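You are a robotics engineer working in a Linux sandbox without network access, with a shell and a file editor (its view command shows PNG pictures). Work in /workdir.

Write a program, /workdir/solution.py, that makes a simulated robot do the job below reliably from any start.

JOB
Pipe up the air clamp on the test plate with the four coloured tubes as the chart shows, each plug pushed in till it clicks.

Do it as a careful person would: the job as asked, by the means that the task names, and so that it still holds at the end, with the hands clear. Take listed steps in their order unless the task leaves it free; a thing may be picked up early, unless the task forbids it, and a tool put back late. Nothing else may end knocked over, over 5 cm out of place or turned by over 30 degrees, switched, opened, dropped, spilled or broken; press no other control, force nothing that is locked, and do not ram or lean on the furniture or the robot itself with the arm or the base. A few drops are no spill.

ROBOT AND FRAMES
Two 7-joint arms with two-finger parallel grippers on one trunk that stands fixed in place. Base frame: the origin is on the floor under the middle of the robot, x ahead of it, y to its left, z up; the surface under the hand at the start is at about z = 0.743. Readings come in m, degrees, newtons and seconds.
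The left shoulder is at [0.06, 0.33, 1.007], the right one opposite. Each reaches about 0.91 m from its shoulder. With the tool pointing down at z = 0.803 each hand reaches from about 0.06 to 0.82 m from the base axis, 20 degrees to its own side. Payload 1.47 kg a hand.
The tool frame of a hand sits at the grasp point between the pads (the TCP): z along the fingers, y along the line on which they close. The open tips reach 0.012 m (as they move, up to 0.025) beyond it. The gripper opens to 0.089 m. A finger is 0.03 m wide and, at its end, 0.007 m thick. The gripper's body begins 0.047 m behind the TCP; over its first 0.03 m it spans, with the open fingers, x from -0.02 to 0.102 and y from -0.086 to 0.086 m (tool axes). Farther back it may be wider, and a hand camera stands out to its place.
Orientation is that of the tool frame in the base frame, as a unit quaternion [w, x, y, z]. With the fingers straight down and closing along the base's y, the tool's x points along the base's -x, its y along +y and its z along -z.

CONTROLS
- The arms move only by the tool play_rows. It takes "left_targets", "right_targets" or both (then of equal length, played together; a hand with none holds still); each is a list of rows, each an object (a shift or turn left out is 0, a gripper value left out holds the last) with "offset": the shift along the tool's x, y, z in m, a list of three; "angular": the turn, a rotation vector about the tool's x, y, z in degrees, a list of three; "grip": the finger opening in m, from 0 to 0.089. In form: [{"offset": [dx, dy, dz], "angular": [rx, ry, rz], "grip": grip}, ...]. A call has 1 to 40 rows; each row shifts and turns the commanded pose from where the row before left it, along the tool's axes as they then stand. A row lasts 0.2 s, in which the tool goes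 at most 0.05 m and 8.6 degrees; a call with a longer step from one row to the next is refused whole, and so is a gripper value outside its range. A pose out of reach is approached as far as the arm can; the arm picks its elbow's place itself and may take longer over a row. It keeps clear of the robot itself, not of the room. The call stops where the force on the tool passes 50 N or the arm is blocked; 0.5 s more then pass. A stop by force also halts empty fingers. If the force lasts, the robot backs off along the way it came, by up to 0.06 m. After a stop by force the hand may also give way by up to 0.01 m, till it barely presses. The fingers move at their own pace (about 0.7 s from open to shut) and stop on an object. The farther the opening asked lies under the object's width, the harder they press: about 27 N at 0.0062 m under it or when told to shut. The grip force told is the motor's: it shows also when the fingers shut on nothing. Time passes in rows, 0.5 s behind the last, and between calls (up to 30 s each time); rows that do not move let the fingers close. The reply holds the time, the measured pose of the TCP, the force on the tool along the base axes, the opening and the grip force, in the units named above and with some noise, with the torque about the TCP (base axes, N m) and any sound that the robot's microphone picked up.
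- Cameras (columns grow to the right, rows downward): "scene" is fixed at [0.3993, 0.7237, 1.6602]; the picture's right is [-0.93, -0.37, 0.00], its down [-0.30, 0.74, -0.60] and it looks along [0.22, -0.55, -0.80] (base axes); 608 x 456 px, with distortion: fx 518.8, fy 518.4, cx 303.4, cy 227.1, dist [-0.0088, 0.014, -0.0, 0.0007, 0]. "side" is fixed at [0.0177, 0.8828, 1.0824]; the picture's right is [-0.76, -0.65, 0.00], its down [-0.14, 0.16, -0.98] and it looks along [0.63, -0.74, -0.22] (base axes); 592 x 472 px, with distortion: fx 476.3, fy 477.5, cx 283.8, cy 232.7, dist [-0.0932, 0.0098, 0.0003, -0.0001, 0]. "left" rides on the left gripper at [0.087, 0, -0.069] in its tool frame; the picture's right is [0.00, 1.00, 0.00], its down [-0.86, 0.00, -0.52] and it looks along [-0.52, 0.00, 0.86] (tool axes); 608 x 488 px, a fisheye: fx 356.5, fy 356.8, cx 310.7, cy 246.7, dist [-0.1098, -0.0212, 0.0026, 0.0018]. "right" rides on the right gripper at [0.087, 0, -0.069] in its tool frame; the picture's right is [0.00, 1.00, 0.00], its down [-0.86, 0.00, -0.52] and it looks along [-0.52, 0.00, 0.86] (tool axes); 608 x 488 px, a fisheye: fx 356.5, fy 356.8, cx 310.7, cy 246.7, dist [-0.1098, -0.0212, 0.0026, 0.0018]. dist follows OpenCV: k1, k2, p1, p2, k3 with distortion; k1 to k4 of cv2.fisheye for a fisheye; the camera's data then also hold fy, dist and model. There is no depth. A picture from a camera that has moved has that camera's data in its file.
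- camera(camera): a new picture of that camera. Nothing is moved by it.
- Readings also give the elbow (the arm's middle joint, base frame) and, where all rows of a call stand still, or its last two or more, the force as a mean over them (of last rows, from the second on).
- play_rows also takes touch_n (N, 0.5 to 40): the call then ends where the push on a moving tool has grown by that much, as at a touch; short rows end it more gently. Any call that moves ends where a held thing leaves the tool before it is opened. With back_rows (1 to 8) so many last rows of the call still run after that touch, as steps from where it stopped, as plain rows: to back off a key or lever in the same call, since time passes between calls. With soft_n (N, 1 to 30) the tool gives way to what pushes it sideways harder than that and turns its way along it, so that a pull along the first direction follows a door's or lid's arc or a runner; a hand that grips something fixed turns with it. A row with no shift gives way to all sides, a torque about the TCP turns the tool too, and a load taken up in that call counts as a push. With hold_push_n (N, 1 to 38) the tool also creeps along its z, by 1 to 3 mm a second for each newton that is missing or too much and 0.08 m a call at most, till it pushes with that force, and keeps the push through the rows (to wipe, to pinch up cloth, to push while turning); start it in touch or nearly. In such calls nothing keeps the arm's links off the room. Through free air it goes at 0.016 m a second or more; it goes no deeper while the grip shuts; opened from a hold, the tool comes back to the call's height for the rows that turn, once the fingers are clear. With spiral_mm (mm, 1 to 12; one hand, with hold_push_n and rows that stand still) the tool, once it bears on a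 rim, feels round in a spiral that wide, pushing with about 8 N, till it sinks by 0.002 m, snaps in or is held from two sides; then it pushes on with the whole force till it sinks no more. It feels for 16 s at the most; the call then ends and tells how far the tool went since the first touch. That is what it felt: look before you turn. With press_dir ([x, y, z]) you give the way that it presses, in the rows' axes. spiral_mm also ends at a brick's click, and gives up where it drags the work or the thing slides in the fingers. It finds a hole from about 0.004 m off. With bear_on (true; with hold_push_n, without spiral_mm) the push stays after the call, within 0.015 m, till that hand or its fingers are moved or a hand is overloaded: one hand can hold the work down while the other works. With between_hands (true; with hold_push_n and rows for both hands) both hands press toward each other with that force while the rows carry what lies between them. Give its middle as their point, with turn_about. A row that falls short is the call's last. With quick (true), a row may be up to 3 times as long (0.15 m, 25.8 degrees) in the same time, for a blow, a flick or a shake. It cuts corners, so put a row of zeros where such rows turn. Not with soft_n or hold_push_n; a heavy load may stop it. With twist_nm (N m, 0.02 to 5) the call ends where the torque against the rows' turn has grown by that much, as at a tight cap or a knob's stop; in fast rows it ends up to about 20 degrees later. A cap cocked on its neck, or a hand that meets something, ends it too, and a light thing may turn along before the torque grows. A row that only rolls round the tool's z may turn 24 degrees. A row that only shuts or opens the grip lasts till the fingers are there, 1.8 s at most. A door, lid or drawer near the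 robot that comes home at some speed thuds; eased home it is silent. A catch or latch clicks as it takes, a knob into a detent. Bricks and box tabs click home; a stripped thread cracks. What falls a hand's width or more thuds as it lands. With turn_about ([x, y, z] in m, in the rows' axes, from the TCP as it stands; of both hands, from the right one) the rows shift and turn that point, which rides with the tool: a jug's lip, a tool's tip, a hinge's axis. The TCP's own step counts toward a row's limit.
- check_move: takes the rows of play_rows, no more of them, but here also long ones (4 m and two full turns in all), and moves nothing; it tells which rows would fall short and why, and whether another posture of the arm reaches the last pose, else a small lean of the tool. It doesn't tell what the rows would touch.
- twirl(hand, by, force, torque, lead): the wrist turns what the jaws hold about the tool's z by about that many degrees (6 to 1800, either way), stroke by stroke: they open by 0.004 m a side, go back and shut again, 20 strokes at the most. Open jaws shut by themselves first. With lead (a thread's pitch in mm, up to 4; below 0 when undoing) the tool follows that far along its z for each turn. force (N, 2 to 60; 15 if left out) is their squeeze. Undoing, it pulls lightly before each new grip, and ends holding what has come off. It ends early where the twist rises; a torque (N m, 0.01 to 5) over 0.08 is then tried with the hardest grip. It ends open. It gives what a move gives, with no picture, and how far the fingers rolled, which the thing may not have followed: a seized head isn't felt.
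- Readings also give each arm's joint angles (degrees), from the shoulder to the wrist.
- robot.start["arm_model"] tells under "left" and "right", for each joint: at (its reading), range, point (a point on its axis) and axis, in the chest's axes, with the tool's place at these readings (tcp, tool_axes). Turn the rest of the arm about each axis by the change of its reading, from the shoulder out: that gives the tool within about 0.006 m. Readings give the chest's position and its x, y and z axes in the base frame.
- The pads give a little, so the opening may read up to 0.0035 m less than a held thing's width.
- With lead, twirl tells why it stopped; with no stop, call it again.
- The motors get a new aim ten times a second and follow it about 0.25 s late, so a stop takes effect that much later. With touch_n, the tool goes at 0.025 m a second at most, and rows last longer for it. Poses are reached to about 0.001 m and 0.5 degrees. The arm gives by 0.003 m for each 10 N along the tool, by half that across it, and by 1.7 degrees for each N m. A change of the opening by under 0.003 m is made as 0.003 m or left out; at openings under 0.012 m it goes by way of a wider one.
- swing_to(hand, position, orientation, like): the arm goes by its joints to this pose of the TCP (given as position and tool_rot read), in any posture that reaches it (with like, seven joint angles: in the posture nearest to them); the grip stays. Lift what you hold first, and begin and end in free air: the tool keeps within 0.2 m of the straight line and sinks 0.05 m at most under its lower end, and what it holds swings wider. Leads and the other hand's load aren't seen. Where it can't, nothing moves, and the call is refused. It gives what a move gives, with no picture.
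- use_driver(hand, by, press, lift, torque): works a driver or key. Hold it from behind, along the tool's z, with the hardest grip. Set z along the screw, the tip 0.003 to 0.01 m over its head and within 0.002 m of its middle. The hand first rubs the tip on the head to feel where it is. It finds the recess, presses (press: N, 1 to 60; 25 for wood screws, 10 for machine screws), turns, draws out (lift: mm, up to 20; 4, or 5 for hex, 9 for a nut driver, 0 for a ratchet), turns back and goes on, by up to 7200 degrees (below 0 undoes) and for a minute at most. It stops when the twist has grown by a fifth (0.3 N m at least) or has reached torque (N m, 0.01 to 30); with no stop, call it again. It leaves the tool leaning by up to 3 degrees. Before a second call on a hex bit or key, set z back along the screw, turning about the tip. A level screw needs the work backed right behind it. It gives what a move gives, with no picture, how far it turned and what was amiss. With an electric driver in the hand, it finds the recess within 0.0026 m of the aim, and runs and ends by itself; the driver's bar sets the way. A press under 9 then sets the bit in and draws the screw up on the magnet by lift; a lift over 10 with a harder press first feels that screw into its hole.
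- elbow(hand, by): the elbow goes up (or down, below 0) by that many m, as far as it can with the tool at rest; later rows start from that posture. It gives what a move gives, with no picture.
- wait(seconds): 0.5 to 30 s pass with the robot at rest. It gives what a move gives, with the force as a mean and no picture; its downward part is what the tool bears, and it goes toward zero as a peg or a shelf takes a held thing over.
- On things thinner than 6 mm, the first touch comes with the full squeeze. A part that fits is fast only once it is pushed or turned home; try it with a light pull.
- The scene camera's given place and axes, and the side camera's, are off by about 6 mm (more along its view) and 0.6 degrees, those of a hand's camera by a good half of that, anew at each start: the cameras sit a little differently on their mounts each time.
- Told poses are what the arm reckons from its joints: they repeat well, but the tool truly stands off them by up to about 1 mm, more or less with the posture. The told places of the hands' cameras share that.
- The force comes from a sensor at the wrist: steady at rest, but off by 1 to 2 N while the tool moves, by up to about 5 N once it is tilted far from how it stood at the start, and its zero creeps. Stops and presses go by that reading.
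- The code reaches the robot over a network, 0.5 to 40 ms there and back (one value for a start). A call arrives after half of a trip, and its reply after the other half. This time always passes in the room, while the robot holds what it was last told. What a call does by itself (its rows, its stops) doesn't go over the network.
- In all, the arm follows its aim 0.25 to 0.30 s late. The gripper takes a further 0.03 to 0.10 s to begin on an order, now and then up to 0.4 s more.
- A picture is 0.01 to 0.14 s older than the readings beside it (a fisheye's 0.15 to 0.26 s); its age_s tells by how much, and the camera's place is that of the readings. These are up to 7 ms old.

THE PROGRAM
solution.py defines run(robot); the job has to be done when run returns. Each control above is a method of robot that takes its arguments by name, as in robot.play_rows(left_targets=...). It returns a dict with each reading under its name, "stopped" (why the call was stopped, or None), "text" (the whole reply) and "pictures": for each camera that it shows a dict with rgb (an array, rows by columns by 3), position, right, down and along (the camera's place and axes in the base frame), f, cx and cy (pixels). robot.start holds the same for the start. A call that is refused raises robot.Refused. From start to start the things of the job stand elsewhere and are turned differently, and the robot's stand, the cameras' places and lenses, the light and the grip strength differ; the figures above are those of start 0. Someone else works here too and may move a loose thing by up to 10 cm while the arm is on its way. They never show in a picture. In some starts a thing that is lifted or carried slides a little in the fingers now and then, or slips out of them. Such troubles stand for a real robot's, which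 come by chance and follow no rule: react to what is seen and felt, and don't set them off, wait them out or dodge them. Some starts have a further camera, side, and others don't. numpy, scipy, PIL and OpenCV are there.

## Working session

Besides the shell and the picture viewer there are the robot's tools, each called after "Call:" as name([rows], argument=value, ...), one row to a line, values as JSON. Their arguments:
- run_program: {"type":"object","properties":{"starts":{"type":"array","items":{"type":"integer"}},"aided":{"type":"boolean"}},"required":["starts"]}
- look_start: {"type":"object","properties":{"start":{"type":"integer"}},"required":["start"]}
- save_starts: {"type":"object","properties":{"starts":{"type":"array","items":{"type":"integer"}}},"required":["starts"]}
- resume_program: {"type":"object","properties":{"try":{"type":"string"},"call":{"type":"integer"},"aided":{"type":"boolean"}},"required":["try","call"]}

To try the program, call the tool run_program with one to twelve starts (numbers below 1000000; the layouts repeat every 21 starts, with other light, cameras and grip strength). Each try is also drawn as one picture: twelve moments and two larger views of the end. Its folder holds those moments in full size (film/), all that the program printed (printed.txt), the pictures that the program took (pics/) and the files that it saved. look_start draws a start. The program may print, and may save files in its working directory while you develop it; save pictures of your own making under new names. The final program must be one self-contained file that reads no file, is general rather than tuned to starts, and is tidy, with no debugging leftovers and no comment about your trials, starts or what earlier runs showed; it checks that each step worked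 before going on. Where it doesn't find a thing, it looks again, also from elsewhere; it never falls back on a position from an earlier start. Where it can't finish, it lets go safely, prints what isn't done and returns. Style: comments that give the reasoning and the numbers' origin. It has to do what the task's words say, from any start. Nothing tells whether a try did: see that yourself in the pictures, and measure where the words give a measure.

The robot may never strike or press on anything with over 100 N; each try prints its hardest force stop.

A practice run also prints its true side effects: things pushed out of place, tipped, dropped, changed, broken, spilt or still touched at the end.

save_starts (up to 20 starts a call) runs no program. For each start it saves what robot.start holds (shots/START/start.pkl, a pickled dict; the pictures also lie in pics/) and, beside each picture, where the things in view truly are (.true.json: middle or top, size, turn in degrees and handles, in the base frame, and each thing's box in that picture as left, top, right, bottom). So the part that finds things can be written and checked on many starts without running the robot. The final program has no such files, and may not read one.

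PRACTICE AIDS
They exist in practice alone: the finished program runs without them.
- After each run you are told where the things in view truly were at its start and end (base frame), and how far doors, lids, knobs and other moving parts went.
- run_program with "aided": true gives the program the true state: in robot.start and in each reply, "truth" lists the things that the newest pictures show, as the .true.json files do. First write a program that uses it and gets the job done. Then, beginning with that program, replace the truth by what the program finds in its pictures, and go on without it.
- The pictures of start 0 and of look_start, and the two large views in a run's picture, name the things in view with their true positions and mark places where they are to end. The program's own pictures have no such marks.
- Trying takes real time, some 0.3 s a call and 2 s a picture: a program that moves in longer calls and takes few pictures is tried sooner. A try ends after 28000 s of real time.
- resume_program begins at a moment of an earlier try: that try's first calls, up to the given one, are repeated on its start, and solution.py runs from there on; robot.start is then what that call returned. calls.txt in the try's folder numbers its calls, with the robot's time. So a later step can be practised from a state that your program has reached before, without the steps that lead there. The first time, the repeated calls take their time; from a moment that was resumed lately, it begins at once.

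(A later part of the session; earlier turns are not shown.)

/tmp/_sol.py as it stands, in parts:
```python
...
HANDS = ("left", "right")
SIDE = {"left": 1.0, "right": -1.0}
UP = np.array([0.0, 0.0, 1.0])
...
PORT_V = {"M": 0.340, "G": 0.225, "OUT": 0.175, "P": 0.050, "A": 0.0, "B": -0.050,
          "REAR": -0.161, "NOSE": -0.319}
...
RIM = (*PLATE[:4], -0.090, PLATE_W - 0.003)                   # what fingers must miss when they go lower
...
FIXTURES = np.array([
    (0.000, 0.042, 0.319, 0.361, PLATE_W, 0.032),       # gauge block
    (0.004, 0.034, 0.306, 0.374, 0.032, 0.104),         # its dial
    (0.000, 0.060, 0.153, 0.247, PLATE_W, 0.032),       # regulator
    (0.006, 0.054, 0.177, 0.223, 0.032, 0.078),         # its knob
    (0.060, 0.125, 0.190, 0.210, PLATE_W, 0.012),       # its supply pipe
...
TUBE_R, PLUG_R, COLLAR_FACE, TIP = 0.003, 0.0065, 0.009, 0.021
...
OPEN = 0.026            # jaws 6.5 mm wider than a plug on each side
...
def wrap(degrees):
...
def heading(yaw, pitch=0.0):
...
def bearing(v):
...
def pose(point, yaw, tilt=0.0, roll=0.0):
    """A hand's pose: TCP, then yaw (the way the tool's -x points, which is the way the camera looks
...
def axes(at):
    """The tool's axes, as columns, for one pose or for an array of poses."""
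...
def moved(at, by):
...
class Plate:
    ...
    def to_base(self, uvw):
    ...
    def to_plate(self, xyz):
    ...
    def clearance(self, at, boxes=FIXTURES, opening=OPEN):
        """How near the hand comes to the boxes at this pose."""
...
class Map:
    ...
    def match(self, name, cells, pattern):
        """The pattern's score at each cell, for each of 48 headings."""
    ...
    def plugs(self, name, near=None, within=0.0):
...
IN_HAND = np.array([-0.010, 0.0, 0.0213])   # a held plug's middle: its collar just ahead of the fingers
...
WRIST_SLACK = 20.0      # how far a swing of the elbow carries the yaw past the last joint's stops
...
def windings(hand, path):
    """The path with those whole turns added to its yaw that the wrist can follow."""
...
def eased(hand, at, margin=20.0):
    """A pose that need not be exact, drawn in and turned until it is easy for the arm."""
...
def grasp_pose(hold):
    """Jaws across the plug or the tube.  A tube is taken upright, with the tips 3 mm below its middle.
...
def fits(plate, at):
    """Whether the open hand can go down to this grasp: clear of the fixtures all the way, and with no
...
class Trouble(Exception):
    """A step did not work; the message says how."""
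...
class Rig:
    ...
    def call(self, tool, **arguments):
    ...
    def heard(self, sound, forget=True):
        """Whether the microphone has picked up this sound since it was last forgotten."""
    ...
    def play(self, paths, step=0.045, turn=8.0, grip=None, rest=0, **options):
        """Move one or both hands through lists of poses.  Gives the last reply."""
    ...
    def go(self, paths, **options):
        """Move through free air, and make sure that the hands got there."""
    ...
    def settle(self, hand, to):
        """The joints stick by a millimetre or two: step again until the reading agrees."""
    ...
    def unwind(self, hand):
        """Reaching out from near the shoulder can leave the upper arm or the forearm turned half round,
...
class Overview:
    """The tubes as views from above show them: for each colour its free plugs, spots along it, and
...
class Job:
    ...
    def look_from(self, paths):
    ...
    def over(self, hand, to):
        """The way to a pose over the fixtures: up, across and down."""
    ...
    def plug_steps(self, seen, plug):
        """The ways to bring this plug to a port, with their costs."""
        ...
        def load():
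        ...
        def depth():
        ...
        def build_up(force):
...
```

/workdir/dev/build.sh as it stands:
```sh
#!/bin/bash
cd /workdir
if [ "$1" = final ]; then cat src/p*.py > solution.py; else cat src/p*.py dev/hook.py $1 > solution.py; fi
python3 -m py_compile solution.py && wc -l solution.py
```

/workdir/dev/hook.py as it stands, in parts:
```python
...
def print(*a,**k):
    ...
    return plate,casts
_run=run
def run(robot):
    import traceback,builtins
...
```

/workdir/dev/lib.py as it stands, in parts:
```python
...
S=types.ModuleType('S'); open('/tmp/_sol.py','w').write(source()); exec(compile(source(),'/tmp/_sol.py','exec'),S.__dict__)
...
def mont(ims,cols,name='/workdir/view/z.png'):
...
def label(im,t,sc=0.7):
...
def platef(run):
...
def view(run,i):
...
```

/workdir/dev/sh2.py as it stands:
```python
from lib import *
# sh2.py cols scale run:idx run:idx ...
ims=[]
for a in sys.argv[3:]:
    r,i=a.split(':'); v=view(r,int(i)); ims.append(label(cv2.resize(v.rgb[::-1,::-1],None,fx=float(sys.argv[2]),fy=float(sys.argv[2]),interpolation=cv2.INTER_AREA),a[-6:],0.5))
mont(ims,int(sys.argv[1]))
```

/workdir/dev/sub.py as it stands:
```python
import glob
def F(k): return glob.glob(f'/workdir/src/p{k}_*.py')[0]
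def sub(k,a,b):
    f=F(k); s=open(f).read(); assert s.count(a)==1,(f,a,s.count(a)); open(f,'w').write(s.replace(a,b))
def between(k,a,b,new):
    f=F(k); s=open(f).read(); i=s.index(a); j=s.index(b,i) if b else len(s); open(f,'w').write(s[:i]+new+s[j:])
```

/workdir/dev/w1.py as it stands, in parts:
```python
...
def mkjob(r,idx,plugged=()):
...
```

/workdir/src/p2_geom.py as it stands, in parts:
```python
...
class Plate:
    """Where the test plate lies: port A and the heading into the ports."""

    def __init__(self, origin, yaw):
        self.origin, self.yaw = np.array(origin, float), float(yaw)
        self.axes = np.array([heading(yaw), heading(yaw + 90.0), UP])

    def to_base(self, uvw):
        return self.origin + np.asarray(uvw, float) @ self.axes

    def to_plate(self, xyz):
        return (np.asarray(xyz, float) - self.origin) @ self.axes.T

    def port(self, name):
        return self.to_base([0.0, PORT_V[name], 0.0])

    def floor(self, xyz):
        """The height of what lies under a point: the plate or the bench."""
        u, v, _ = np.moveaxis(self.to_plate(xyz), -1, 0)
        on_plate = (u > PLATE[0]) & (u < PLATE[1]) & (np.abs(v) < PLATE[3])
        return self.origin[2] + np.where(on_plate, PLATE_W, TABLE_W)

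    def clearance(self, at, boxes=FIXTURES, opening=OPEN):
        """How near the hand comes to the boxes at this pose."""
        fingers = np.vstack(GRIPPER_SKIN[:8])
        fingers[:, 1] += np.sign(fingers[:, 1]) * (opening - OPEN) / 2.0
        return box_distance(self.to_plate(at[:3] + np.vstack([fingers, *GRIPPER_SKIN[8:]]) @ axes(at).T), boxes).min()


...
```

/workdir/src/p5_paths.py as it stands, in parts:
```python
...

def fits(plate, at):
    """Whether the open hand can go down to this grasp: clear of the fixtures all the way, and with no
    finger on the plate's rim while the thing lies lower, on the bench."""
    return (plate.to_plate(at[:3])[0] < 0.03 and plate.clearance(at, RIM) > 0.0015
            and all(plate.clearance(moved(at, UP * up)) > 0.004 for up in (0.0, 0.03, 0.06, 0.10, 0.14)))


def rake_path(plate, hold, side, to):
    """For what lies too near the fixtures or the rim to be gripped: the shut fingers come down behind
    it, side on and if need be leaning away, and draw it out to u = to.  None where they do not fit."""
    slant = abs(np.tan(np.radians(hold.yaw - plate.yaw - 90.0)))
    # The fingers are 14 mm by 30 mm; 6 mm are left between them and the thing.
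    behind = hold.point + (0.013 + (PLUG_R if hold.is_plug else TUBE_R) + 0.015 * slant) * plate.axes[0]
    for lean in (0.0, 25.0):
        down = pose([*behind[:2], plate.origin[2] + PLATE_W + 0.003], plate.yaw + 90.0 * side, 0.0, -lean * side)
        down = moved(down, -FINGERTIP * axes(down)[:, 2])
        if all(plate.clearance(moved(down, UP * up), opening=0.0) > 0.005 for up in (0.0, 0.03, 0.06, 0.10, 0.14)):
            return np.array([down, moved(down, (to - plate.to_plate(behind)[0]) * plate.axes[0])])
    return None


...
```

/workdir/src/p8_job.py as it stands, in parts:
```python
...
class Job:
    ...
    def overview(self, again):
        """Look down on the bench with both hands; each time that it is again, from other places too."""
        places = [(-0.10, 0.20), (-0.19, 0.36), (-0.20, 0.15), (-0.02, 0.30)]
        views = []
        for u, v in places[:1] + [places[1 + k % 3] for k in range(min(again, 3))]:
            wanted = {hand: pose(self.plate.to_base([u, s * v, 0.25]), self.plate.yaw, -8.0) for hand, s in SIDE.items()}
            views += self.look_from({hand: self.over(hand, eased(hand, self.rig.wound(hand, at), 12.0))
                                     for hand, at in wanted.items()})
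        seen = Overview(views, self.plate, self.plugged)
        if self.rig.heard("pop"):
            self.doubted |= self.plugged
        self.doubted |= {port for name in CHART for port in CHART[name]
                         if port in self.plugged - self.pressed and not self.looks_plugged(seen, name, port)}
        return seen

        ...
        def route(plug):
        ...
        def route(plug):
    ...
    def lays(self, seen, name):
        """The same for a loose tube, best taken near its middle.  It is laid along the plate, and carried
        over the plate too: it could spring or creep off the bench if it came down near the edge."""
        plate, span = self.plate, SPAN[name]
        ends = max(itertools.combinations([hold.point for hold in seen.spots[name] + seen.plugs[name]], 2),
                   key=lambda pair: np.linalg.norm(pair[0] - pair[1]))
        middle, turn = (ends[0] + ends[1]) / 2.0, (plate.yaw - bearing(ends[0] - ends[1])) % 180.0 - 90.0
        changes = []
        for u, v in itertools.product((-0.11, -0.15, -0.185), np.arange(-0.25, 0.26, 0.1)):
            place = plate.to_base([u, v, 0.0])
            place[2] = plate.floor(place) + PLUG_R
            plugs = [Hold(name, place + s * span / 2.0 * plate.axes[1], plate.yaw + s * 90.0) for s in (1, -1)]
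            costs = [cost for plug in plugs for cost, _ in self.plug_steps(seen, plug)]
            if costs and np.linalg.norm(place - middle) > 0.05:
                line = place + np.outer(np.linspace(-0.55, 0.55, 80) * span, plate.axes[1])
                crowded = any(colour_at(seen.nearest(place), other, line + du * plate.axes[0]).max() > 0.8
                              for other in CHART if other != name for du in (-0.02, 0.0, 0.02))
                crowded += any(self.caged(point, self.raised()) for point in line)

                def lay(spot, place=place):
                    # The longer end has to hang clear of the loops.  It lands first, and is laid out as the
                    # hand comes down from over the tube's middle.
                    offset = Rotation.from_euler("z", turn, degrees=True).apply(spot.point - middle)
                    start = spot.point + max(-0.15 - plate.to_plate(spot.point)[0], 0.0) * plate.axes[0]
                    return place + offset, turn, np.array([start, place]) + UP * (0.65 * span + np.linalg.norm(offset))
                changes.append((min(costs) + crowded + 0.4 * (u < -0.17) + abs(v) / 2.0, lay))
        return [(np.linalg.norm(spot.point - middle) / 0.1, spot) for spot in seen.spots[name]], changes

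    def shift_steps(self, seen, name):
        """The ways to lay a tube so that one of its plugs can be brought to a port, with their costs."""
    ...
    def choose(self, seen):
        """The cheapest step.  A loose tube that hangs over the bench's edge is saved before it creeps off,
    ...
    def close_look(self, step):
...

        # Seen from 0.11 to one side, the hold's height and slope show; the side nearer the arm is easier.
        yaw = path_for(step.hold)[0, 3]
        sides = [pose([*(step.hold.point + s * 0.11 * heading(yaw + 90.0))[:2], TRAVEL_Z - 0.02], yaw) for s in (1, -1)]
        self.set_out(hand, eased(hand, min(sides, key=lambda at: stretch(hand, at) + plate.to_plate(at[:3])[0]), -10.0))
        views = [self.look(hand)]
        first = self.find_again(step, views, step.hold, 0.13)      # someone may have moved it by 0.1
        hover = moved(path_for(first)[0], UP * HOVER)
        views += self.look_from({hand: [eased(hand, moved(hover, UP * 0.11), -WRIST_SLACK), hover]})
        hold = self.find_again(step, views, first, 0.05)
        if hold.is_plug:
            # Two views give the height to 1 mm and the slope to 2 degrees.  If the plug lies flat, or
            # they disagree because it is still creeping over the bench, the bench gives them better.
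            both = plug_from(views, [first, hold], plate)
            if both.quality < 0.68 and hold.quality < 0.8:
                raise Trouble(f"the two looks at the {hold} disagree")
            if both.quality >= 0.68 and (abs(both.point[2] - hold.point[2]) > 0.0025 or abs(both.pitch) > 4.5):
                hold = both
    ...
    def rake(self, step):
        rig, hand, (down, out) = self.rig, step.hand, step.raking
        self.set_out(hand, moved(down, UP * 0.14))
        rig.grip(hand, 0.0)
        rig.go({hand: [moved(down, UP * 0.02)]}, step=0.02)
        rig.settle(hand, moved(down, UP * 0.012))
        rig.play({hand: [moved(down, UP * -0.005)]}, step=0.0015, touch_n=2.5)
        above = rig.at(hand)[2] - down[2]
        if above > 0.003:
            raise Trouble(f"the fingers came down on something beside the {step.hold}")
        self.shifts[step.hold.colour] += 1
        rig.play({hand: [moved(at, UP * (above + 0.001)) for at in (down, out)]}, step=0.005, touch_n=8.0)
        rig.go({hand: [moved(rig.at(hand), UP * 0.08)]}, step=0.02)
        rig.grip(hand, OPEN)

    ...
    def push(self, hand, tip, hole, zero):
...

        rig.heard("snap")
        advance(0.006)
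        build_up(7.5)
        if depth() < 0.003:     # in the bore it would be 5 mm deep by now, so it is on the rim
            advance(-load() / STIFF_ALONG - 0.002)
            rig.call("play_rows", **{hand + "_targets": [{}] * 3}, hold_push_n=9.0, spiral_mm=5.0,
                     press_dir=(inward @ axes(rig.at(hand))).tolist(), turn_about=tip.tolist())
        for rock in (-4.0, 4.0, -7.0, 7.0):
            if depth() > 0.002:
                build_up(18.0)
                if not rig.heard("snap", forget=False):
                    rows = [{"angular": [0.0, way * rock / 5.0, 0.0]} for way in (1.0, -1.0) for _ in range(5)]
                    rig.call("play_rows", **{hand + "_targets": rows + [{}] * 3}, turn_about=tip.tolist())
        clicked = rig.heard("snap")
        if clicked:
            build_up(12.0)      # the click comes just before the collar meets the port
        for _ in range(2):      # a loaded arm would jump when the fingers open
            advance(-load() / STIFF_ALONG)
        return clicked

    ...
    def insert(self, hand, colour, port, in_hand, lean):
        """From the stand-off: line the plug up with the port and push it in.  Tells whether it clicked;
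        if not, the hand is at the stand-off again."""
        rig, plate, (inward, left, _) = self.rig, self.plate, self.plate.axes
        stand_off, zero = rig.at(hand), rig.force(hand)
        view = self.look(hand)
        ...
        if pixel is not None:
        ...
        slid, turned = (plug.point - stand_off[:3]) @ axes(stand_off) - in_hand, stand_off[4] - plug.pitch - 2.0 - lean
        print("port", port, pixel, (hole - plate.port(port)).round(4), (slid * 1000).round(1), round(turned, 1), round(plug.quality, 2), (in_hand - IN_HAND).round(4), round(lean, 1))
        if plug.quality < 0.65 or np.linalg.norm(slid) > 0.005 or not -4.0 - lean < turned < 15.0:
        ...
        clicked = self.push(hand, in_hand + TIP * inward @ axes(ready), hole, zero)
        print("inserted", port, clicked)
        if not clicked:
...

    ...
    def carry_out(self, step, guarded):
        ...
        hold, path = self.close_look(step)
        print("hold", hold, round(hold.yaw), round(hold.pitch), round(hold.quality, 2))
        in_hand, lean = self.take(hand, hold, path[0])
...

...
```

```bash
cd /workdir; awk '/pic 37 /,/pic 38 /' runs/024_start144/dbg.txt | cut -c1-330; awk '/pic 34 /,/pic 36 /' runs/024_start144/dbg.txt | cut -c1-250; cd dev; python3 sh2.py 4 0.64 024_start144:11 024_start144:15 024_start144:17 024_start144:19 024_start140:49 024_start140:53 024_start140:57 024_start140:61
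```

```text
   [pic 37 right  t=305.0]
hold red plug at [ 0.58  -0.34   0.752] 269 0 0.84
   t306.4 play r [0.5804, -0.3275, 0.7922, 269.1, 4.7, 0.2] w0.0260 F[0.4, -0.1, -0.5] J[125, -48, -114, 112, -58, 61, -50]  
   t307.1 play r [0.5802, -0.3288, 0.7851, 268.6, 4.5, -0.3] w0.0260 F[0.3, 0.1, -0.5] J[125, -49, -115, 112, -58, 60, -50]  
   t307.9 play r [0.5799, -0.3294, 0.7837, 269.1, 4.7, 0.2] w0.0260 F[0.4, 0.0, -0.4] J[125, -49, -115, 112, -59, 60, -50]  
   t308.6 play r [0.5802, -0.3285, 0.7847, 268.6, 5.2, 0.1] w0.0260 F[0.4, -0.1, -0.2] J[126, -49, -115, 112, -59, 60, -49]  
   t311.3 play r [0.58, -0.3289, 0.7719, 269.1, 4.5, -0.3] w0.0260 F[-0.1, -0.3, 0.0] J[126, -50, -116, 112, -60, 60, -49] stopped in row 11 (right hand): the force on the tool changed by as much as was  
   t312.3 play r [0.58, -0.3289, 0.772, 269.1, 4.5, -0.3] w0.0127 F[0.1, 0.0, -0.2] J[126, -50, -116, 112, -60, 60, -49]  
   t313.4 play r [0.5792, -0.3285, 0.8123, 268.6, 4.8, 0.3] w0.0127 F[0.3, -0.3, -0.6] J[123, -47, -111, 112, -56, 62, -50]  
   t318.8 play r [0.5071, -0.0677, 1.2068, 308.6, 18.9, -0.1] w0.0127 F[0.5, -0.5, -0.9] J[175, -34, -94, 56, -58, 121, -77]  ['right hand out of reach, approached as far as the arm can: row 24 (row 24: joint 1 at its end (1 is at the shoulder); short by 0.008 m and 1.0 degrees)']
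   t320.7 play r [0.526, -0.0947, 1.1089, 334.1, 14.8, -4.5] w0.0127 F[0.6, -0.1, -0.7] J[149, -42, -79, 85, -58, 105, -93]  
   t324.3 play r [0.6473, -0.2702, 0.8093, 360.2, 4.8, 0.2] w0.0133 F[0.2, 0.3, -0.5] J[129, -75, -96, 98, -79, 79, -134]  
   [pic 38 right  t=324.3]
   [pic 34 left  t=294.3]
   [pic 35 right  t=294.3]
right hand: red plug at [ 0.582 -0.34   0.752] to NOSE
   t302.7 play l [0.3988, 0.5288, 1.0807, 339.5, -7.9, 0.1] w0.0260 F[0.3, 0.6, -0.2] J[33, -21, -50, 110, -20, 91, 147] r [0.472, -0.339, 0.9398, 269.2, -0.2, 0.2] w0.0260 F[0.3, -0.1, -0.6] J[83, -42, -72, 129, -41, 72, -58]  
   [pic 36 right  t=302.7]
```

View /workdir/view/z.png

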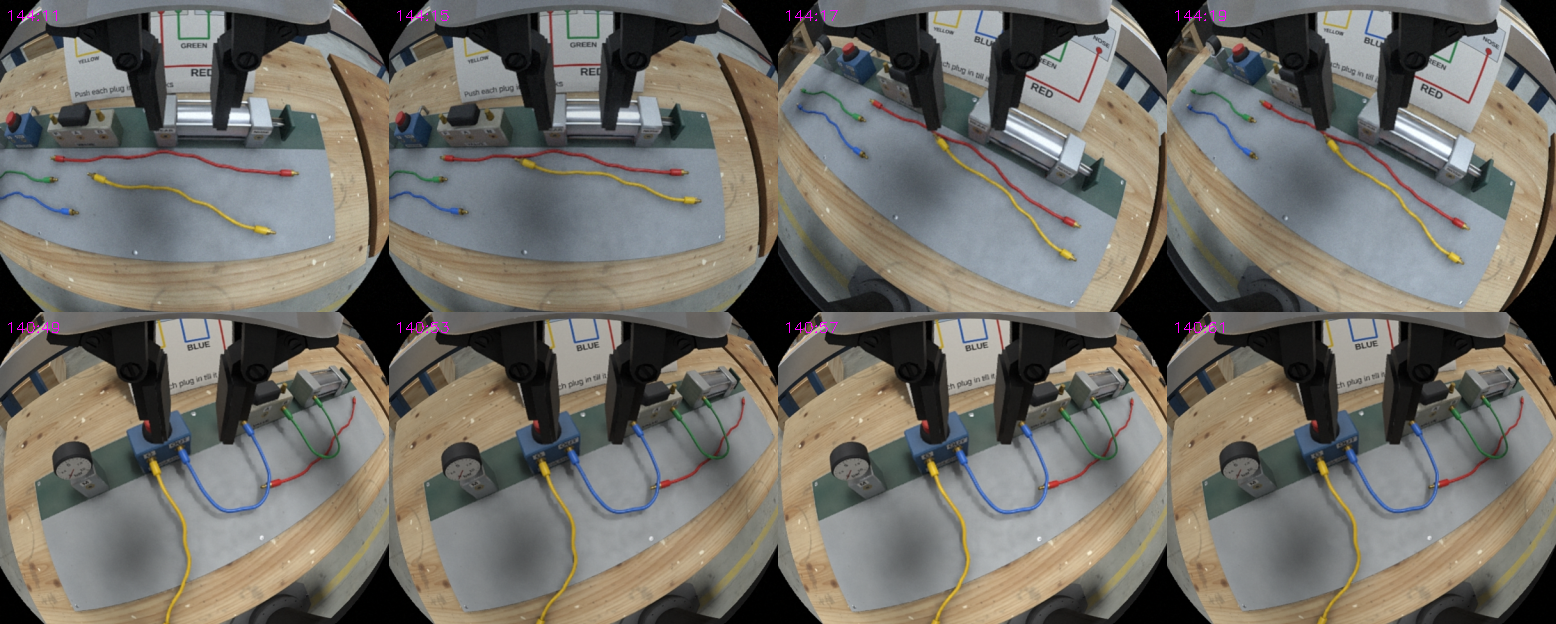

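```bash
cd /workdir; awk '/pic 11 /,/pic 15 /' runs/024_start144/dbg.txt | sed 's/J\[[^]]*\]//g' | cut -c1-170; cd dev; python3 - <<'EOF'
from w1 import *
for i in (11,12,13,15):
    print(i,[np.round(t['centre'],3).tolist() for t in view('024_start144',i).truth if 'yellow plug' in t['name']])
for i in (49,53,57,61):
    job,V=mkjob('024_start140',[i,i+1],['B','REAR','P','OUT','G']); seen=S.Overview(V,job.plate,job.plugged)
    print(i,[np.round(t['centre'],3).tolist() for t in V[0].truth if 'yellow plug' in t['name']],[(p,round(p.yaw),S.fits(job.plate,S.grasp_pose(p)),[round(c,1) for c,_ in job.plug_steps(seen,p)]) for p in seen.plugs['yellow']])
ims=[label(cv2.resize(view('024_start140',i).rgb[::-1,::-1],None,fx=.64,fy=.64),i) for i in (49,50,51,52)]
mont(ims,4)
EOF
grep -A2 "pic 49 " ../runs/024_start140/dbg.txt | head -3;  grep -B1 "pic 49 " ../runs/024_start140/dbg.txt | cut -c1-250
```

```text
   [pic 11 right  t=13.3]
right hand: yellow tube at [ 0.621 -0.141  0.748] to a better place
   t24.3 play l [0.4004, 0.5299, 1.0802, 60.2, -7.9, -0.2] w0.0255 F[-0.1, 0.3, -0.7]  r [0.5256, -0.0871, 0.9401, 240.1, -0.1, -0.1] w0.0255 F[-0.2, 0.0, -0.1]   
   [pic 12 right  t=24.3]
   t26.9 play r [0.6212, -0.1414, 0.8157, 240.1, 0.1, -0.1] w0.0255 F[-0.3, 0.0, -0.2]   
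   [pic 13 right  t=26.9]
hold yellow tube at [ 0.622 -0.143  0.748] 60 0 0.99
   t28.2 play r [0.6222, -0.142, 0.7906, 240.1, 0.1, -0.1] w0.0255 F[0.1, -0.3, 0.1]   
   t28.9 play r [0.6211, -0.1431, 0.7827, 240.1, 0.1, 0.1] w0.0255 F[-0.2, 0.1, 0.1]   
   t29.7 play r [0.6217, -0.1423, 0.7825, 240.1, 0.1, -0.1] w0.0255 F[-0.2, -0.1, 0.0]   
   t32.1 play r [0.6219, -0.143, 0.7719, 240.1, -0.1, 0.1] w0.0255 F[-0.9, -0.1, 0.7]  stopped in row 9 (right hand): the force on the tool changed by as much as was a 
   t33.0 play r [0.6219, -0.143, 0.7719, 240.1, -0.2, -0.0] w0.0057 F[-0.6, -0.1, 0.1]   
   t34.2 play r [0.6214, -0.1425, 0.8105, 240.1, -0.2, -0.0] w0.0057 F[-0.3, -0.1, -0.4]   
   t38.9 play r [0.6243, -0.2105, 0.7828, 257.3, 0.1, 0.2] w0.0057 F[-0.4, -0.1, 0.0]   
   t39.9 play r [0.6243, -0.2106, 0.7828, 257.3, 0.1, 0.2] w0.0255 F[-0.3, 0.0, -0.2]   
   t41.2 play r [0.6164, -0.2106, 0.843, 257.3, 0.1, 0.2] w0.0255 F[-0.3, 0.1, 0.0]   
   t45.6 play l [0.6103, 0.2495, 1.0396, 3.6, -8.0, -0.1] w0.0255 F[0.6, 0.2, -0.6]  r [0.6108, -0.1515, 1.0388, 360.2, -7.9, 0.2] w0.0255 F[-0.2, 0.2, -0.1]   
   [pic 14 left  t=45.6]
   [pic 15 right  t=45.6]
11 [[0.647, 0.019, 0.752], [0.553, -0.28, 0.752]]
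12 [[0.647, 0.019, 0.752], [0.553, -0.28, 0.752]]
13 [[0.647, 0.019, 0.752], [0.553, -0.28, 0.752]]
15 [[0.676, -0.054, 0.753], [0.6, -0.361, 0.753]]
49 [[0.426, 0.334, 0.747], [0.702, 0.225, 0.79]] []
53 [[0.446, 0.357, 0.747], [0.702, 0.225, 0.79]] []
57 [[0.441, 0.345, 0.747], [0.702, 0.225, 0.79]] []
61 [[0.447, 0.349, 0.747], [0.702, 0.225, 0.79]] [(yellow plug at [0.45  0.347 0.747], 135, True, [np.float64(0.2)])]
   [pic 49 left  t=453.0]
   [pic 50 right  t=453.0]
left hand: yellow tube at [0.464 0.309 0.743] to a better place
   t453.0 play l [0.6094, 0.2001, 1.0408, 334.7, -8.0, 0.1] w0.0261 F[0.7, -0.1, -0.4] J[43, 32, -44, 69, 18, 95, 157] r [0.6093, -0.2, 1.0402, 25.4, -8.0, 0.0] w0.0261 F[-0.7, 0.3, -0.5] J[32, 28, -27, 69, 10, 94, 162]  
   [pic 49 left  t=453.0]
```

```bash
cd /workdir/dev; cat > lays.py <<'EOF'
from lib import *
import re
for r in sorted(sum([glob.glob(f'/workdir/runs/{p}_start*') for p in sys.argv[1:]],[])):
    n=os.path.basename(r); pl,_=platef(n); L=open(r+'/dbg.txt').read().split('\n')
    for k,l in enumerate(L):
        m=re.match(r'hold (\w+) tube at \[(.*)\] (-?\d+)',l)
        if not m: continue
        c=m[1]; p=int(re.search(r'pic (\d+)',L[k-1])[1]); seg=[]
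        for q in L[k+1:]:
            if '[pic' in q: break
            seg.append(q)
        if any('failed' in q for q in seg): continue
        held=[eval(re.search(r'\[.*?\]',q)[0]) for q in seg if re.search(r' w0\.00[4-9]',q)]
        if not held: continue
        def ends(ix):
            P=[t['centre'] for i in ix for t in view(n,i).truth if t['name']==c+' plug']; return np.unique(np.round(P,2),axis=0)
        a,b=ends([p-2,p-3]),ends([p+1,p+2])
        if len(a)!=2 or len(b)!=2 or a[:,2].max()>0.775: continue
        f=lambda x:(x%180)-90
        ch0,ch1=f(S.bearing(a[0]-a[1])),f(S.bearing(b[0]-b[1])); y0,y1=f(held[0][3]),f(held[-1][3])
        off=np.linalg.norm((np.array(held[0][:3])-a.mean(0))[:2])
        print(n[9:],c,'chord',round(ch0),'spot',round(y0),'off',round(off,2),'-> chord pred',round(S.wrap(2*(ch0+y1-y0))/2),'spot',round(y1),'true',round(ch1),'| u hand',pl.to_plate(held[-1][:3])[0].round(2),'plugs',pl.to_plate(b)[:,0].round(2),'len',np.linalg.norm(b[0]-b[1]).round(2))
EOF
python3 lays.py 024 019
```

```text
63 blue chord -7 spot -15 off 0.01 -> chord pred -1 spot -9 true -11 | u hand -0.16 plugs [-0.17 -0.11] len 0.33
67 blue chord -90 spot 75 off 0.08 -> chord pred 0 spot -15 true -4 | u hand -0.16 plugs [-0.17 -0.15] len 0.32
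67 green chord 15 spot 38 off 0.06 -> chord pred 0 spot 23 true -50 | u hand -0.16 plugs [-0.22  0.01] len 0.3
67 green chord -50 spot -52 off 0.11 -> chord pred 1 spot -1 true -11 | u hand -0.17 plugs [-0.17 -0.11] len 0.31
70 yellow chord -6 spot -23 off 0.08 -> chord pred 1 spot -16 true -16 | u hand -0.16 plugs [-0.18 -0.09] len 0.32
72 green chord 9 spot 7 off 0.03 -> chord pred 0 spot -2 true -2 | u hand -0.14 plugs [-0.14 -0.13] len 0.32
72 yellow chord -16 spot -30 off 0.01 -> chord pred 1 spot -13 true -13 | u hand -0.15 plugs [-0.19 -0.12] len 0.31
72 yellow chord -13 spot -15 off 0.04 -> chord pred 0 spot -2 true -4 | u hand -0.14 plugs [-0.15 -0.13] len 0.31
73 blue chord -72 spot -60 off 0.02 -> chord pred 0 spot 12 true 5 | u hand -0.09 plugs [-0.12 -0.09] len 0.32
73 yellow chord -7 spot -22 off 0.07 -> chord pred 0 spot -15 true -2 | u hand -0.15 plugs [-0.16 -0.15] len 0.32
78 green chord -4 spot 0 off 0.12 -> chord pred 0 spot 4 true 21 | u hand -0.17 plugs [-0.16 -0.05] len 0.3
78 green chord 21 spot 30 off 0.03 -> chord pred 0 spot 9 true 17 | u hand -0.16 plugs [-0.21 -0.12] len 0.31
79 green chord -17 spot 8 off 0.06 -> chord pred -4 spot 20 true 25 | u hand -0.16 plugs [-0.22 -0.09] len 0.31
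79 green chord 25 spot 30 off 0.03 -> chord pred 0 spot 6 true 6 | u hand -0.19 plugs [-0.21 -0.18] len 0.31
80 yellow chord -4 spot 8 off 0.02 -> chord pred 1 spot 12 true 6 | u hand -0.19 plugs [-0.18 -0.15] len 0.31
80 green chord 54 spot 30 off 0.06 -> chord pred 1 spot -24 true -49 | u hand -0.28 plugs [-0.37 -0.22] len 0.27
80 green chord -55 spot -52 off 0.01 -> chord pred -7 spot -4 true -13 | u hand -0.17 plugs [-0.23 -0.16] len 0.32
83 yellow chord 13 spot -8 off 0.09 -> chord pred 0 spot -21 true -6 | u hand -0.16 plugs [-0.17 -0.14] len 0.31
131 yellow chord -6 spot -15 off 0.03 -> chord pred -1 spot -11 true -21 | u hand -0.16 plugs [-0.22 -0.11] len 0.31
134 green chord -2 spot -7 off 0.1 -> chord pred 0 spot -5 true 0 | u hand -0.18 plugs [-0.16 -0.16] len 0.3
135 green chord 0 spot -8 off 0.04 -> chord pred -1 spot -9 true -7 | u hand -0.14 plugs [-0.16 -0.12] len 0.32
135 yellow chord -9 spot -23 off 0.02 -> chord pred 1 spot -13 true -15 | u hand -0.17 plugs [-0.23 -0.15] len 0.31
138 blue chord 2 spot -7 off 0.02 -> chord pred -1 spot -10 true -9 | u hand -0.17 plugs [-0.19 -0.14] len 0.32
138 yellow chord 0 spot -7 off 0.03 -> chord pred -1 spot -8 true -7 | u hand -0.16 plugs [-0.18 -0.14] len 0.31
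139 yellow chord 19 spot 7 off 0.03 -> chord pred 0 spot -11 true -17 | u hand -0.09 plugs [-0.13 -0.04] len 0.31
139 yellow chord -17 spot -15 off 0.0 -> chord pred -1 spot 0 true 0 | u hand -0.11 plugs [-0.1 -0.1] len 0.32
140 green chord -27 spot -30 off 0.02 -> chord pred -1 spot -5 true -4 | u hand -0.14 plugs [-0.14 -0.12] len 0.32
140 yellow chord -15 spot -22 off 0.09 -> chord pred -1 spot -8 true -11 | u hand -0.19 plugs [-0.2  -0.14] len 0.32
144 yellow chord -18 spot -30 off 0.03 -> chord pred -1 spot -13 true -14 | u hand -0.09 plugs [-0.11 -0.03] len 0.32
145 yellow chord -6 spot -22 off 0.02 -> chord pred 1 spot -16 true -17 | u hand -0.16 plugs [-0.22 -0.13] len 0.31
145 green chord 0 spot 0 off 0.01 -> chord pred 0 spot 0 true 0 | u hand -0.17 plugs [-0.2 -0.2] len 0.3
146 green chord -11 spot -7 off 0.04 -> chord pred -1 spot 3 true -2 | u hand -0.15 plugs [-0.16 -0.15] len 0.32
146 yellow chord 7 spot 0 off 0.02 -> chord pred 1 spot -6 true -4 | u hand -0.17 plugs [-0.19 -0.17] len 0.32
```

```bash
cd /workdir/dev; python3 - <<'EOF'
import re,glob,numpy as np
R=[]
for r in sorted(glob.glob('/workdir/runs/02[24]_start*')+glob.glob('/workdir/runs/019_start*')):
    L=open(r+'/dbg.txt').read().split('\n')
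    for k,l in enumerate(L):
        if l.startswith('port '):
            b=re.findall(r'\[([^\]]*)\]',l); z=float(b[-1].split()[2]); w=float(re.search(r' w(0\.\d+)',L[k-2])[1])
            seg=[]
            for q in L[k+1:]:
                if not q.startswith('   t'): break
                seg.append(q)
            R.append((z*1000,w*1000,q.endswith('True'),any('since the fi' in s for s in seg),len(seg),r[-12:]))
R.sort(); z=np.array([r[0] for r in R]); print(len(R),np.percentile(z,[0,5,25,50,75,95,100]),'spirals',sum(r[3] for r in R),'fails',sum(not r[2] for r in R))
for r in R:
    if r[0]>1.2 or r[1]<12.6 or not r[2] or r[3]: print(r)
EOF
```

```text
Traceback (most recent call last):
  File "<stdin>", line 7, in <module>
TypeError: 'NoneType' object is not subscriptable
```

```bash
cd /workdir/dev; cat > ins.py <<'EOF'
import re,glob,sys,numpy as np
R=[]
for r in sorted(sum([glob.glob(f'/workdir/runs/{p}_start*') for p in sys.argv[1:]],[])):
    L=open(r+'/dbg.txt').read().split('\n')
    for k,l in enumerate(L):
        if l.startswith('port ') and ' w0' in L[k-2]:
            b=re.findall(r'\[([^\]]*)\]',l); z=float(b[-1].split()[2]); w=float(re.search(r' w(0\.\d+)',L[k-2])[1])
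            seg=[]
            for q in L[k+1:]:
                if not q.startswith('   t'): break
                seg.append(q)
            R.append((round(z*1000,1),round(w*1000,1),q.endswith('True'),any('since the fi' in s for s in seg),len(seg),r[-12:],l.split()[1]))
R.sort(); z=np.array([r[0] for r in R]); print(len(R),np.percentile(z,[0,5,25,50,75,95,100]),'spirals',sum(r[3] for r in R),'fails',sum(not r[2] for r in R))
for r in R:
    if r[0]>1.2 or r[1]<12.6 or not r[2] or r[3]: print(r)
EOF
python3 ins.py 019 022 024
```

```text
269 [-3.5  -2.4  -0.7  -0.4  -0.1   0.86  2.9 ] spirals 13 fails 2
(-3.0, 12.8, True, True, 12, '022_start114', 'OUT')
(-2.8, 13.3, True, True, 14, '024_start139', 'M')
(-1.9, 12.7, True, True, 12, '024_start131', 'M')
(-1.5, 12.7, True, True, 19, '024_start145', 'REAR')
(-1.0, 12.8, True, True, 15, '024_start137', 'G')
(-0.7, 12.7, True, True, 20, '024_start144', 'REAR')
(-0.6, 12.8, True, True, 22, '/019_start78', 'M')
(-0.4, 12.8, True, True, 17, '/019_start79', 'REAR')
(-0.3, 12.9, True, True, 12, '022_start105', 'M')
(-0.3, 13.2, False, False, 0, '/019_start69', 'A')
(-0.1, 13.1, True, True, 15, '024_start128', 'M')
(0.3, 12.8, True, True, 16, '024_start128', 'B')
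(0.5, 12.8, True, True, 20, '022_start120', 'G')
(1.0, 12.8, True, True, 13, '/019_start70', 'M')
(1.3, 13.2, True, False, 14, '/019_start63', 'OUT')
(1.4, 13.2, True, False, 17, '024_start134', 'OUT')
(1.8, 12.9, True, False, 15, '022_start125', 'P')
(1.9, 13.2, True, False, 15, '022_start115', 'REAR')
(2.1, 13.3, True, False, 16, '024_start144', 'OUT')
(2.4, 12.7, True, False, 17, '022_start121', 'OUT')
(2.9, 11.1, False, False, 5, '024_start127', 'A')
```

```bash
cd /workdir/dev; cat > a.py <<'EOF'
from sub import *
# --- the tube lands along the gripped piece
sub(8,'''        middle, turn = (ends[0] + ends[1]) / 2.0, (plate.yaw - bearing(ends[0] - ends[1])) % 180.0 - 90.0
        changes = []
''','''        middle, changes = (ends[0] + ends[1]) / 2.0, []
''')
between(8,'''                    # The longer end has to hang clear of the loops.''','''                changes.append((min(costs)''','''                    # The tube lands in line with the piece that is held.  Its longer end has to hang clear of
                    # the loops, and is laid out as the hand comes down from over the tube's middle.
                    turn = (plate.yaw - spot.yaw) % 180.0 - 90.0
                    off = np.copysign(np.linalg.norm(spot.point - middle), (spot.point - middle) @ spot.axis)
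                    start = spot.point + max(-0.15 - plate.to_plate(spot.point)[0], 0.0) * plate.axes[0]
                    airborne = np.array([start, place]) + UP * (0.65 * span + abs(off))
                    return place + off * heading(spot.yaw + turn), turn, airborne
''')
# --- plugs that are in count as obstacles
sub(2,'''    """Where the test plate lies: port A and the heading into the ports."""''','''    """Where the test plate lies, by port A and the heading into the ports, and what stands up from it."""''')
sub(2,'''        self.axes = np.array([heading(yaw), heading(yaw + 90.0), UP])
''','''        self.axes = np.array([heading(yaw), heading(yaw + 90.0), UP])
        self.obstacles = FIXTURES

    def set_plugs(self, ports):
        """The plugs in these ports, and the stiff first 50 mm of their tubes, are in the hands' way too."""
        self.obstacles = np.vstack([FIXTURES, *[(-0.08, 0.0, PORT_V[name] - PLUG_R, PORT_V[name] + PLUG_R, -0.012, PLUG_R)
                                                for name in ports]])
''')
sub(2,'''    def clearance(self, at, boxes=FIXTURES, opening=OPEN):''','''    def clearance(self, at, boxes, opening=OPEN):''')
sub(5,'''all(plate.clearance(moved(at, UP * up)) > 0.004 for up in (0.0, 0.03, 0.06, 0.10, 0.14)))''','''clear_above(plate, at, OPEN))''')
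sub(5,'''        if all(plate.clearance(moved(down, UP * up), opening=0.0) > 0.005 for up in (0.0, 0.03, 0.06, 0.10, 0.14)):''','''        if clear_above(plate, down, 0.0):''')
sub(5,'''def fits(plate, at):
    """Whether the open hand can go down to this grasp: clear of the fixtures all the way, and with no
    finger on the plate's rim while the thing lies lower, on the bench."""
    return (plate.to_plate(at[:3])[0] < 0.03 and plate.clearance(at, RIM) > 0.0015
            and clear_above(plate, at, OPEN))''','''def clear_above(plate, at, opening):
    """Whether the hand can come straight down to this pose with 4 mm to spare."""
    return all(plate.clearance(moved(at, UP * up), plate.obstacles, opening) > 0.004 for up in (0.0, 0.03, 0.06, 0.10, 0.14))


def fits(plate, at):
    """Whether the open hand can go down to this grasp, with no finger on the plate's rim while the
    thing lies lower, on the bench."""
    return plate.to_plate(at[:3])[0] < 0.03 and plate.clearance(at, RIM) > 0.0015 and clear_above(plate, at, OPEN)''')
sub(8,'''        seen = Overview(views, self.plate, self.plugged)
''','''        self.plate.set_plugs(self.plugged)
        seen = Overview(views, self.plate, self.plugged)
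''')
sub(8,'''        rig.go({hand: [moved(down, UP * 0.02)]}, step=0.02)
        rig.settle(hand, moved(down, UP * 0.012))
''','''        rig.go({hand: [moved(down, UP * 0.06)]}, step=0.02)
        if rig.play({hand: [moved(down, UP * 0.012)]}, step=0.005, touch_n=4.0)["stopped"]:
            raise Trouble(f"something lies over the {step.hold}")
        rig.settle(hand, moved(down, UP * 0.012))
''')
# --- overview
between(8,'''        places = [(-0.10, 0.20)''','''        self.plate.set_plugs''','''        def facing_ports(hand, u, v):       # the wrist is wound whichever way lets it face them best
            at, now = pose(self.plate.to_base([u, SIDE[hand] * v, 0.25]), self.plate.yaw, -12.0), self.rig.at(hand)[3]
            return min((eased(hand, path[0], 12.0) for path in windings(hand, at[None])),
                       key=lambda at: abs(wrap(at[3] - self.plate.yaw)) + abs(at[3] - now) / 40.0)

        # From the first place, 0.25 over the ports, the picture just reaches past the bench's edge.
        places, views = [(-0.12, 0.20), (-0.19, 0.36), (-0.20, 0.15), (-0.02, 0.30)], []
        for u, v in places[:1] + [places[1 + k % 3] for k in range(min(again, 3))]:
            views += self.look_from({hand: self.over(hand, facing_ports(hand, u, v)) for hand in HANDS})
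''')
sub(8,'''        views += self.look_from({hand: [eased(hand, moved(hover, UP * 0.11), -WRIST_SLACK), hover]})
''','''        above = eased(hand, moved(hover, UP * 0.13), -WRIST_SLACK)
        rig.go({hand: [above]})
        rig.unwind(hand)
        views += self.look_from({hand: [above, hover]})
''')
# --- a plug that clicked while jammed is rocked on home
between(8,'''        for rock in (-4.0, 4.0, -7.0, 7.0):''','''        for _ in range(2):      # a loaded arm''','''        for angle in (-4.0, 4.0, -7.0, 7.0):
            if depth() > 0.002 and not rig.heard("snap", forget=False):
                build_up(18.0)
                if load() > 14.0:       # a plug that is not jammed jumps in as it clicks, and the push drops
                    rows = [{"angular": [0.0, way * angle / 5.0, 0.0]} for way in (1.0, -1.0) for _ in range(5)]
                    rig.call("play_rows", **{hand + "_targets": rows + [{}] * 3}, turn_about=tip.tolist())
        clicked = rig.heard("snap")
        if clicked:
            build_up(12.0)      # the click comes up to 2 mm before the collar meets the port
''')
EOF
python3 a.py; python3 - <<'EOF'
import re,glob,numpy as np
R=[]
for r in sorted(glob.glob('/workdir/runs/024_start*')):
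    L=open(r+'/dbg.txt').read().split('\n')
    for k,l in enumerate(L):
        if 'heard: snap' in l: R.append(-float(re.search(r'F\[(-?[\d.]+)',l)[1]))
print(np.sort(R))
EOF
grep -n "clearance(" ../src/*.py | cut -c1-150
```

```text
[ 7.   7.9  8.   8.   8.1  8.3  8.4  8.5  8.7  8.7  8.7  8.7  8.7  8.8
  8.8  8.8  8.8  8.8  8.8  8.8  8.8  8.8  8.8  8.9  8.9  8.9  8.9  8.9
  8.9  8.9  8.9  8.9  8.9  9.   9.   9.   9.   9.   9.1  9.1  9.1  9.1
  9.1  9.1  9.1  9.1  9.1  9.1  9.1  9.1  9.1  9.2  9.2  9.2  9.2  9.2
  9.2  9.2  9.2  9.2  9.2  9.2  9.2  9.2  9.2  9.3  9.3  9.3  9.3  9.3
  9.3  9.4  9.4  9.4  9.4  9.5  9.6  9.7  9.7  9.8  9.8  9.8  9.9  9.9
 10.  10.1 10.2 10.7 11.2 11.2 11.5 11.5 12.  13.5 14.2 16.6]
../src/p2_geom.py:82:    def clearance(self, at, boxes, opening=OPEN):
../src/p5_paths.py:70:    return all(plate.clearance(moved(at, UP * up), plate.obstacles, opening) > 0.004 for up in (0.0, 0.03, 0.06, 0.10, 0.14))
../src/p5_paths.py:76:    return plate.to_plate(at[:3])[0] < 0.03 and plate.clearance(at, RIM) > 0.0015 and clear_above(plate, at, OPEN)
```

```bash
cd /workdir/dev; python3 - <<'EOF'
import re
f='/workdir/src/p8_job.py'; s=open(f).read()
for k in ('        print("port", port, pixel','        print("inserted", port, clicked)','        print("hold", hold, round'):
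    i=s.index(k); j=s.index('\n',i)+1; s=s[:i]+s[j:]
open(f,'w').write(s)
h=open('hook.py').read()
h=h.replace("_run=run\n",'''_take=Job.take
def _take2(self,hand,hold,grasp):
    print("hold", hold, round(hold.yaw), round(hold.pitch), round(hold.quality, 2))
    return _take(self,hand,hold,grasp)
Job.take=_take2
_ins=Job.insert; _PORT=['']
def _ins2(self,hand,colour,port,in_hand,lean):
    _PORT[0]=port; c=_ins(self,hand,colour,port,in_hand,lean); print("inserted",port,c); return c
Job.insert=_ins2
_held=held_plug
def held_plug(view,colour,in_hand):
    p=_held(view,colour,in_hand)
    print("port",_PORT[0],(((p.point-view.at[:3])@axes(view.at)-in_hand)*1000).round(1),round(p.pitch,1),round(p.quality,2),(in_hand-IN_HAND).round(4))
    return p
_run=run
''')
open('hook.py','w').write(h)
EOF
cd ..; dev/build.sh; cd dev; python3 - <<'EOF'
from w1 import *
import time
for r in sorted(glob.glob('/workdir/runs/024_start*'))[:6]:
    n=os.path.basename(r)
    L=[l for l in open(r+'/dbg.txt')]
    k=next(i for i,l in enumerate(L) if l.startswith('plate')); idx=[int(l.split()[1]) for l in L[k:] if '[pic' in l][:2]
    job,V=mkjob(n,idx); t=time.time(); seen=S.Overview(V,job.plate,job.plugged); s=job.choose(seen)
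    print(n[9:],int(n[9:])%21,s.hand,s.hold,s.port,round(time.time()-t,1))
    st=sorted(job.shift_steps(seen,'yellow'),key=lambda e:e[0])
    if st: print('   ',st[0][0],st[0][1].hold,st[0][1].route(st[0][1].hold)[1].round(2)[[0,2,3,5],:4].tolist())
job,V=mkjob('024_start139',[56,57],['B','REAR','P','OUT','G','M']); job.plate.set_plugs(job.plugged); seen=S.Overview(V,job.plate,job.plugged); s=job.choose(seen); print(s.hand,s.hold,s.port,s.raking)
EOF
```

```text
1549 solution.py
127 1 right red plug at [0.566 0.012 0.752] NOSE 0.9
    1.1731359177251468 yellow tube at [ 0.514 -0.231  0.749] [[0.51, -0.23, 0.77, 254.92], [0.51, -0.23, 1.0, 254.92], [0.51, -0.15, 1.01, 269.92], [0.51, -0.17, 0.78, 269.92]]
128 2 left yellow plug at [ 0.487 -0.079  0.752] G 1.3
    0.9083006673485274 yellow tube at [ 0.509 -0.24   0.749] [[0.51, -0.24, 0.77, 255.06], [0.51, -0.24, 1.0, 255.06], [0.51, -0.1, 1.01, 270.06], [0.51, -0.12, 0.78, 270.06]]
131 5 left blue tube at [0.653 0.21  0.749] None 2.8
    1.3015299598390586 yellow tube at [ 0.602 -0.149  0.749] [[0.6, -0.15, 0.77, 254.83], [0.6, -0.15, 1.0, 254.83], [0.56, 0.0, 1.01, 269.83], [0.56, -0.02, 0.78, 269.83]]
134 8 left blue plug at [0.515 0.457 0.752] P 3.0
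    1.2586593460646167 yellow tube at [ 0.566 -0.191  0.749] [[0.57, -0.19, 0.77, 277.56], [0.57, -0.19, 0.99, 277.56], [0.51, -0.1, 1.0, 270.06], [0.51, -0.11, 0.78, 270.06]]
135 9 left blue plug at [0.595 0.116 0.752] OUT 1.3
137 11 left blue plug at [0.558 0.375 0.753] OUT 1.6
    0.9477231022184925 yellow tube at [ 0.485 -0.286  0.749] [[0.49, -0.29, 0.77, 262.44], [0.49, -0.29, 1.0, 262.44], [0.46, -0.2, 1.01, 269.94], [0.46, -0.18, 0.78, 269.94]]
right red tube at [ 0.623 -0.168  0.749] None [[  0.6329  -0.1684   0.7715 269.9954   0.      25.    ]
 [  0.5396  -0.1684   0.7715 269.9954   0.      25.    ]]
```

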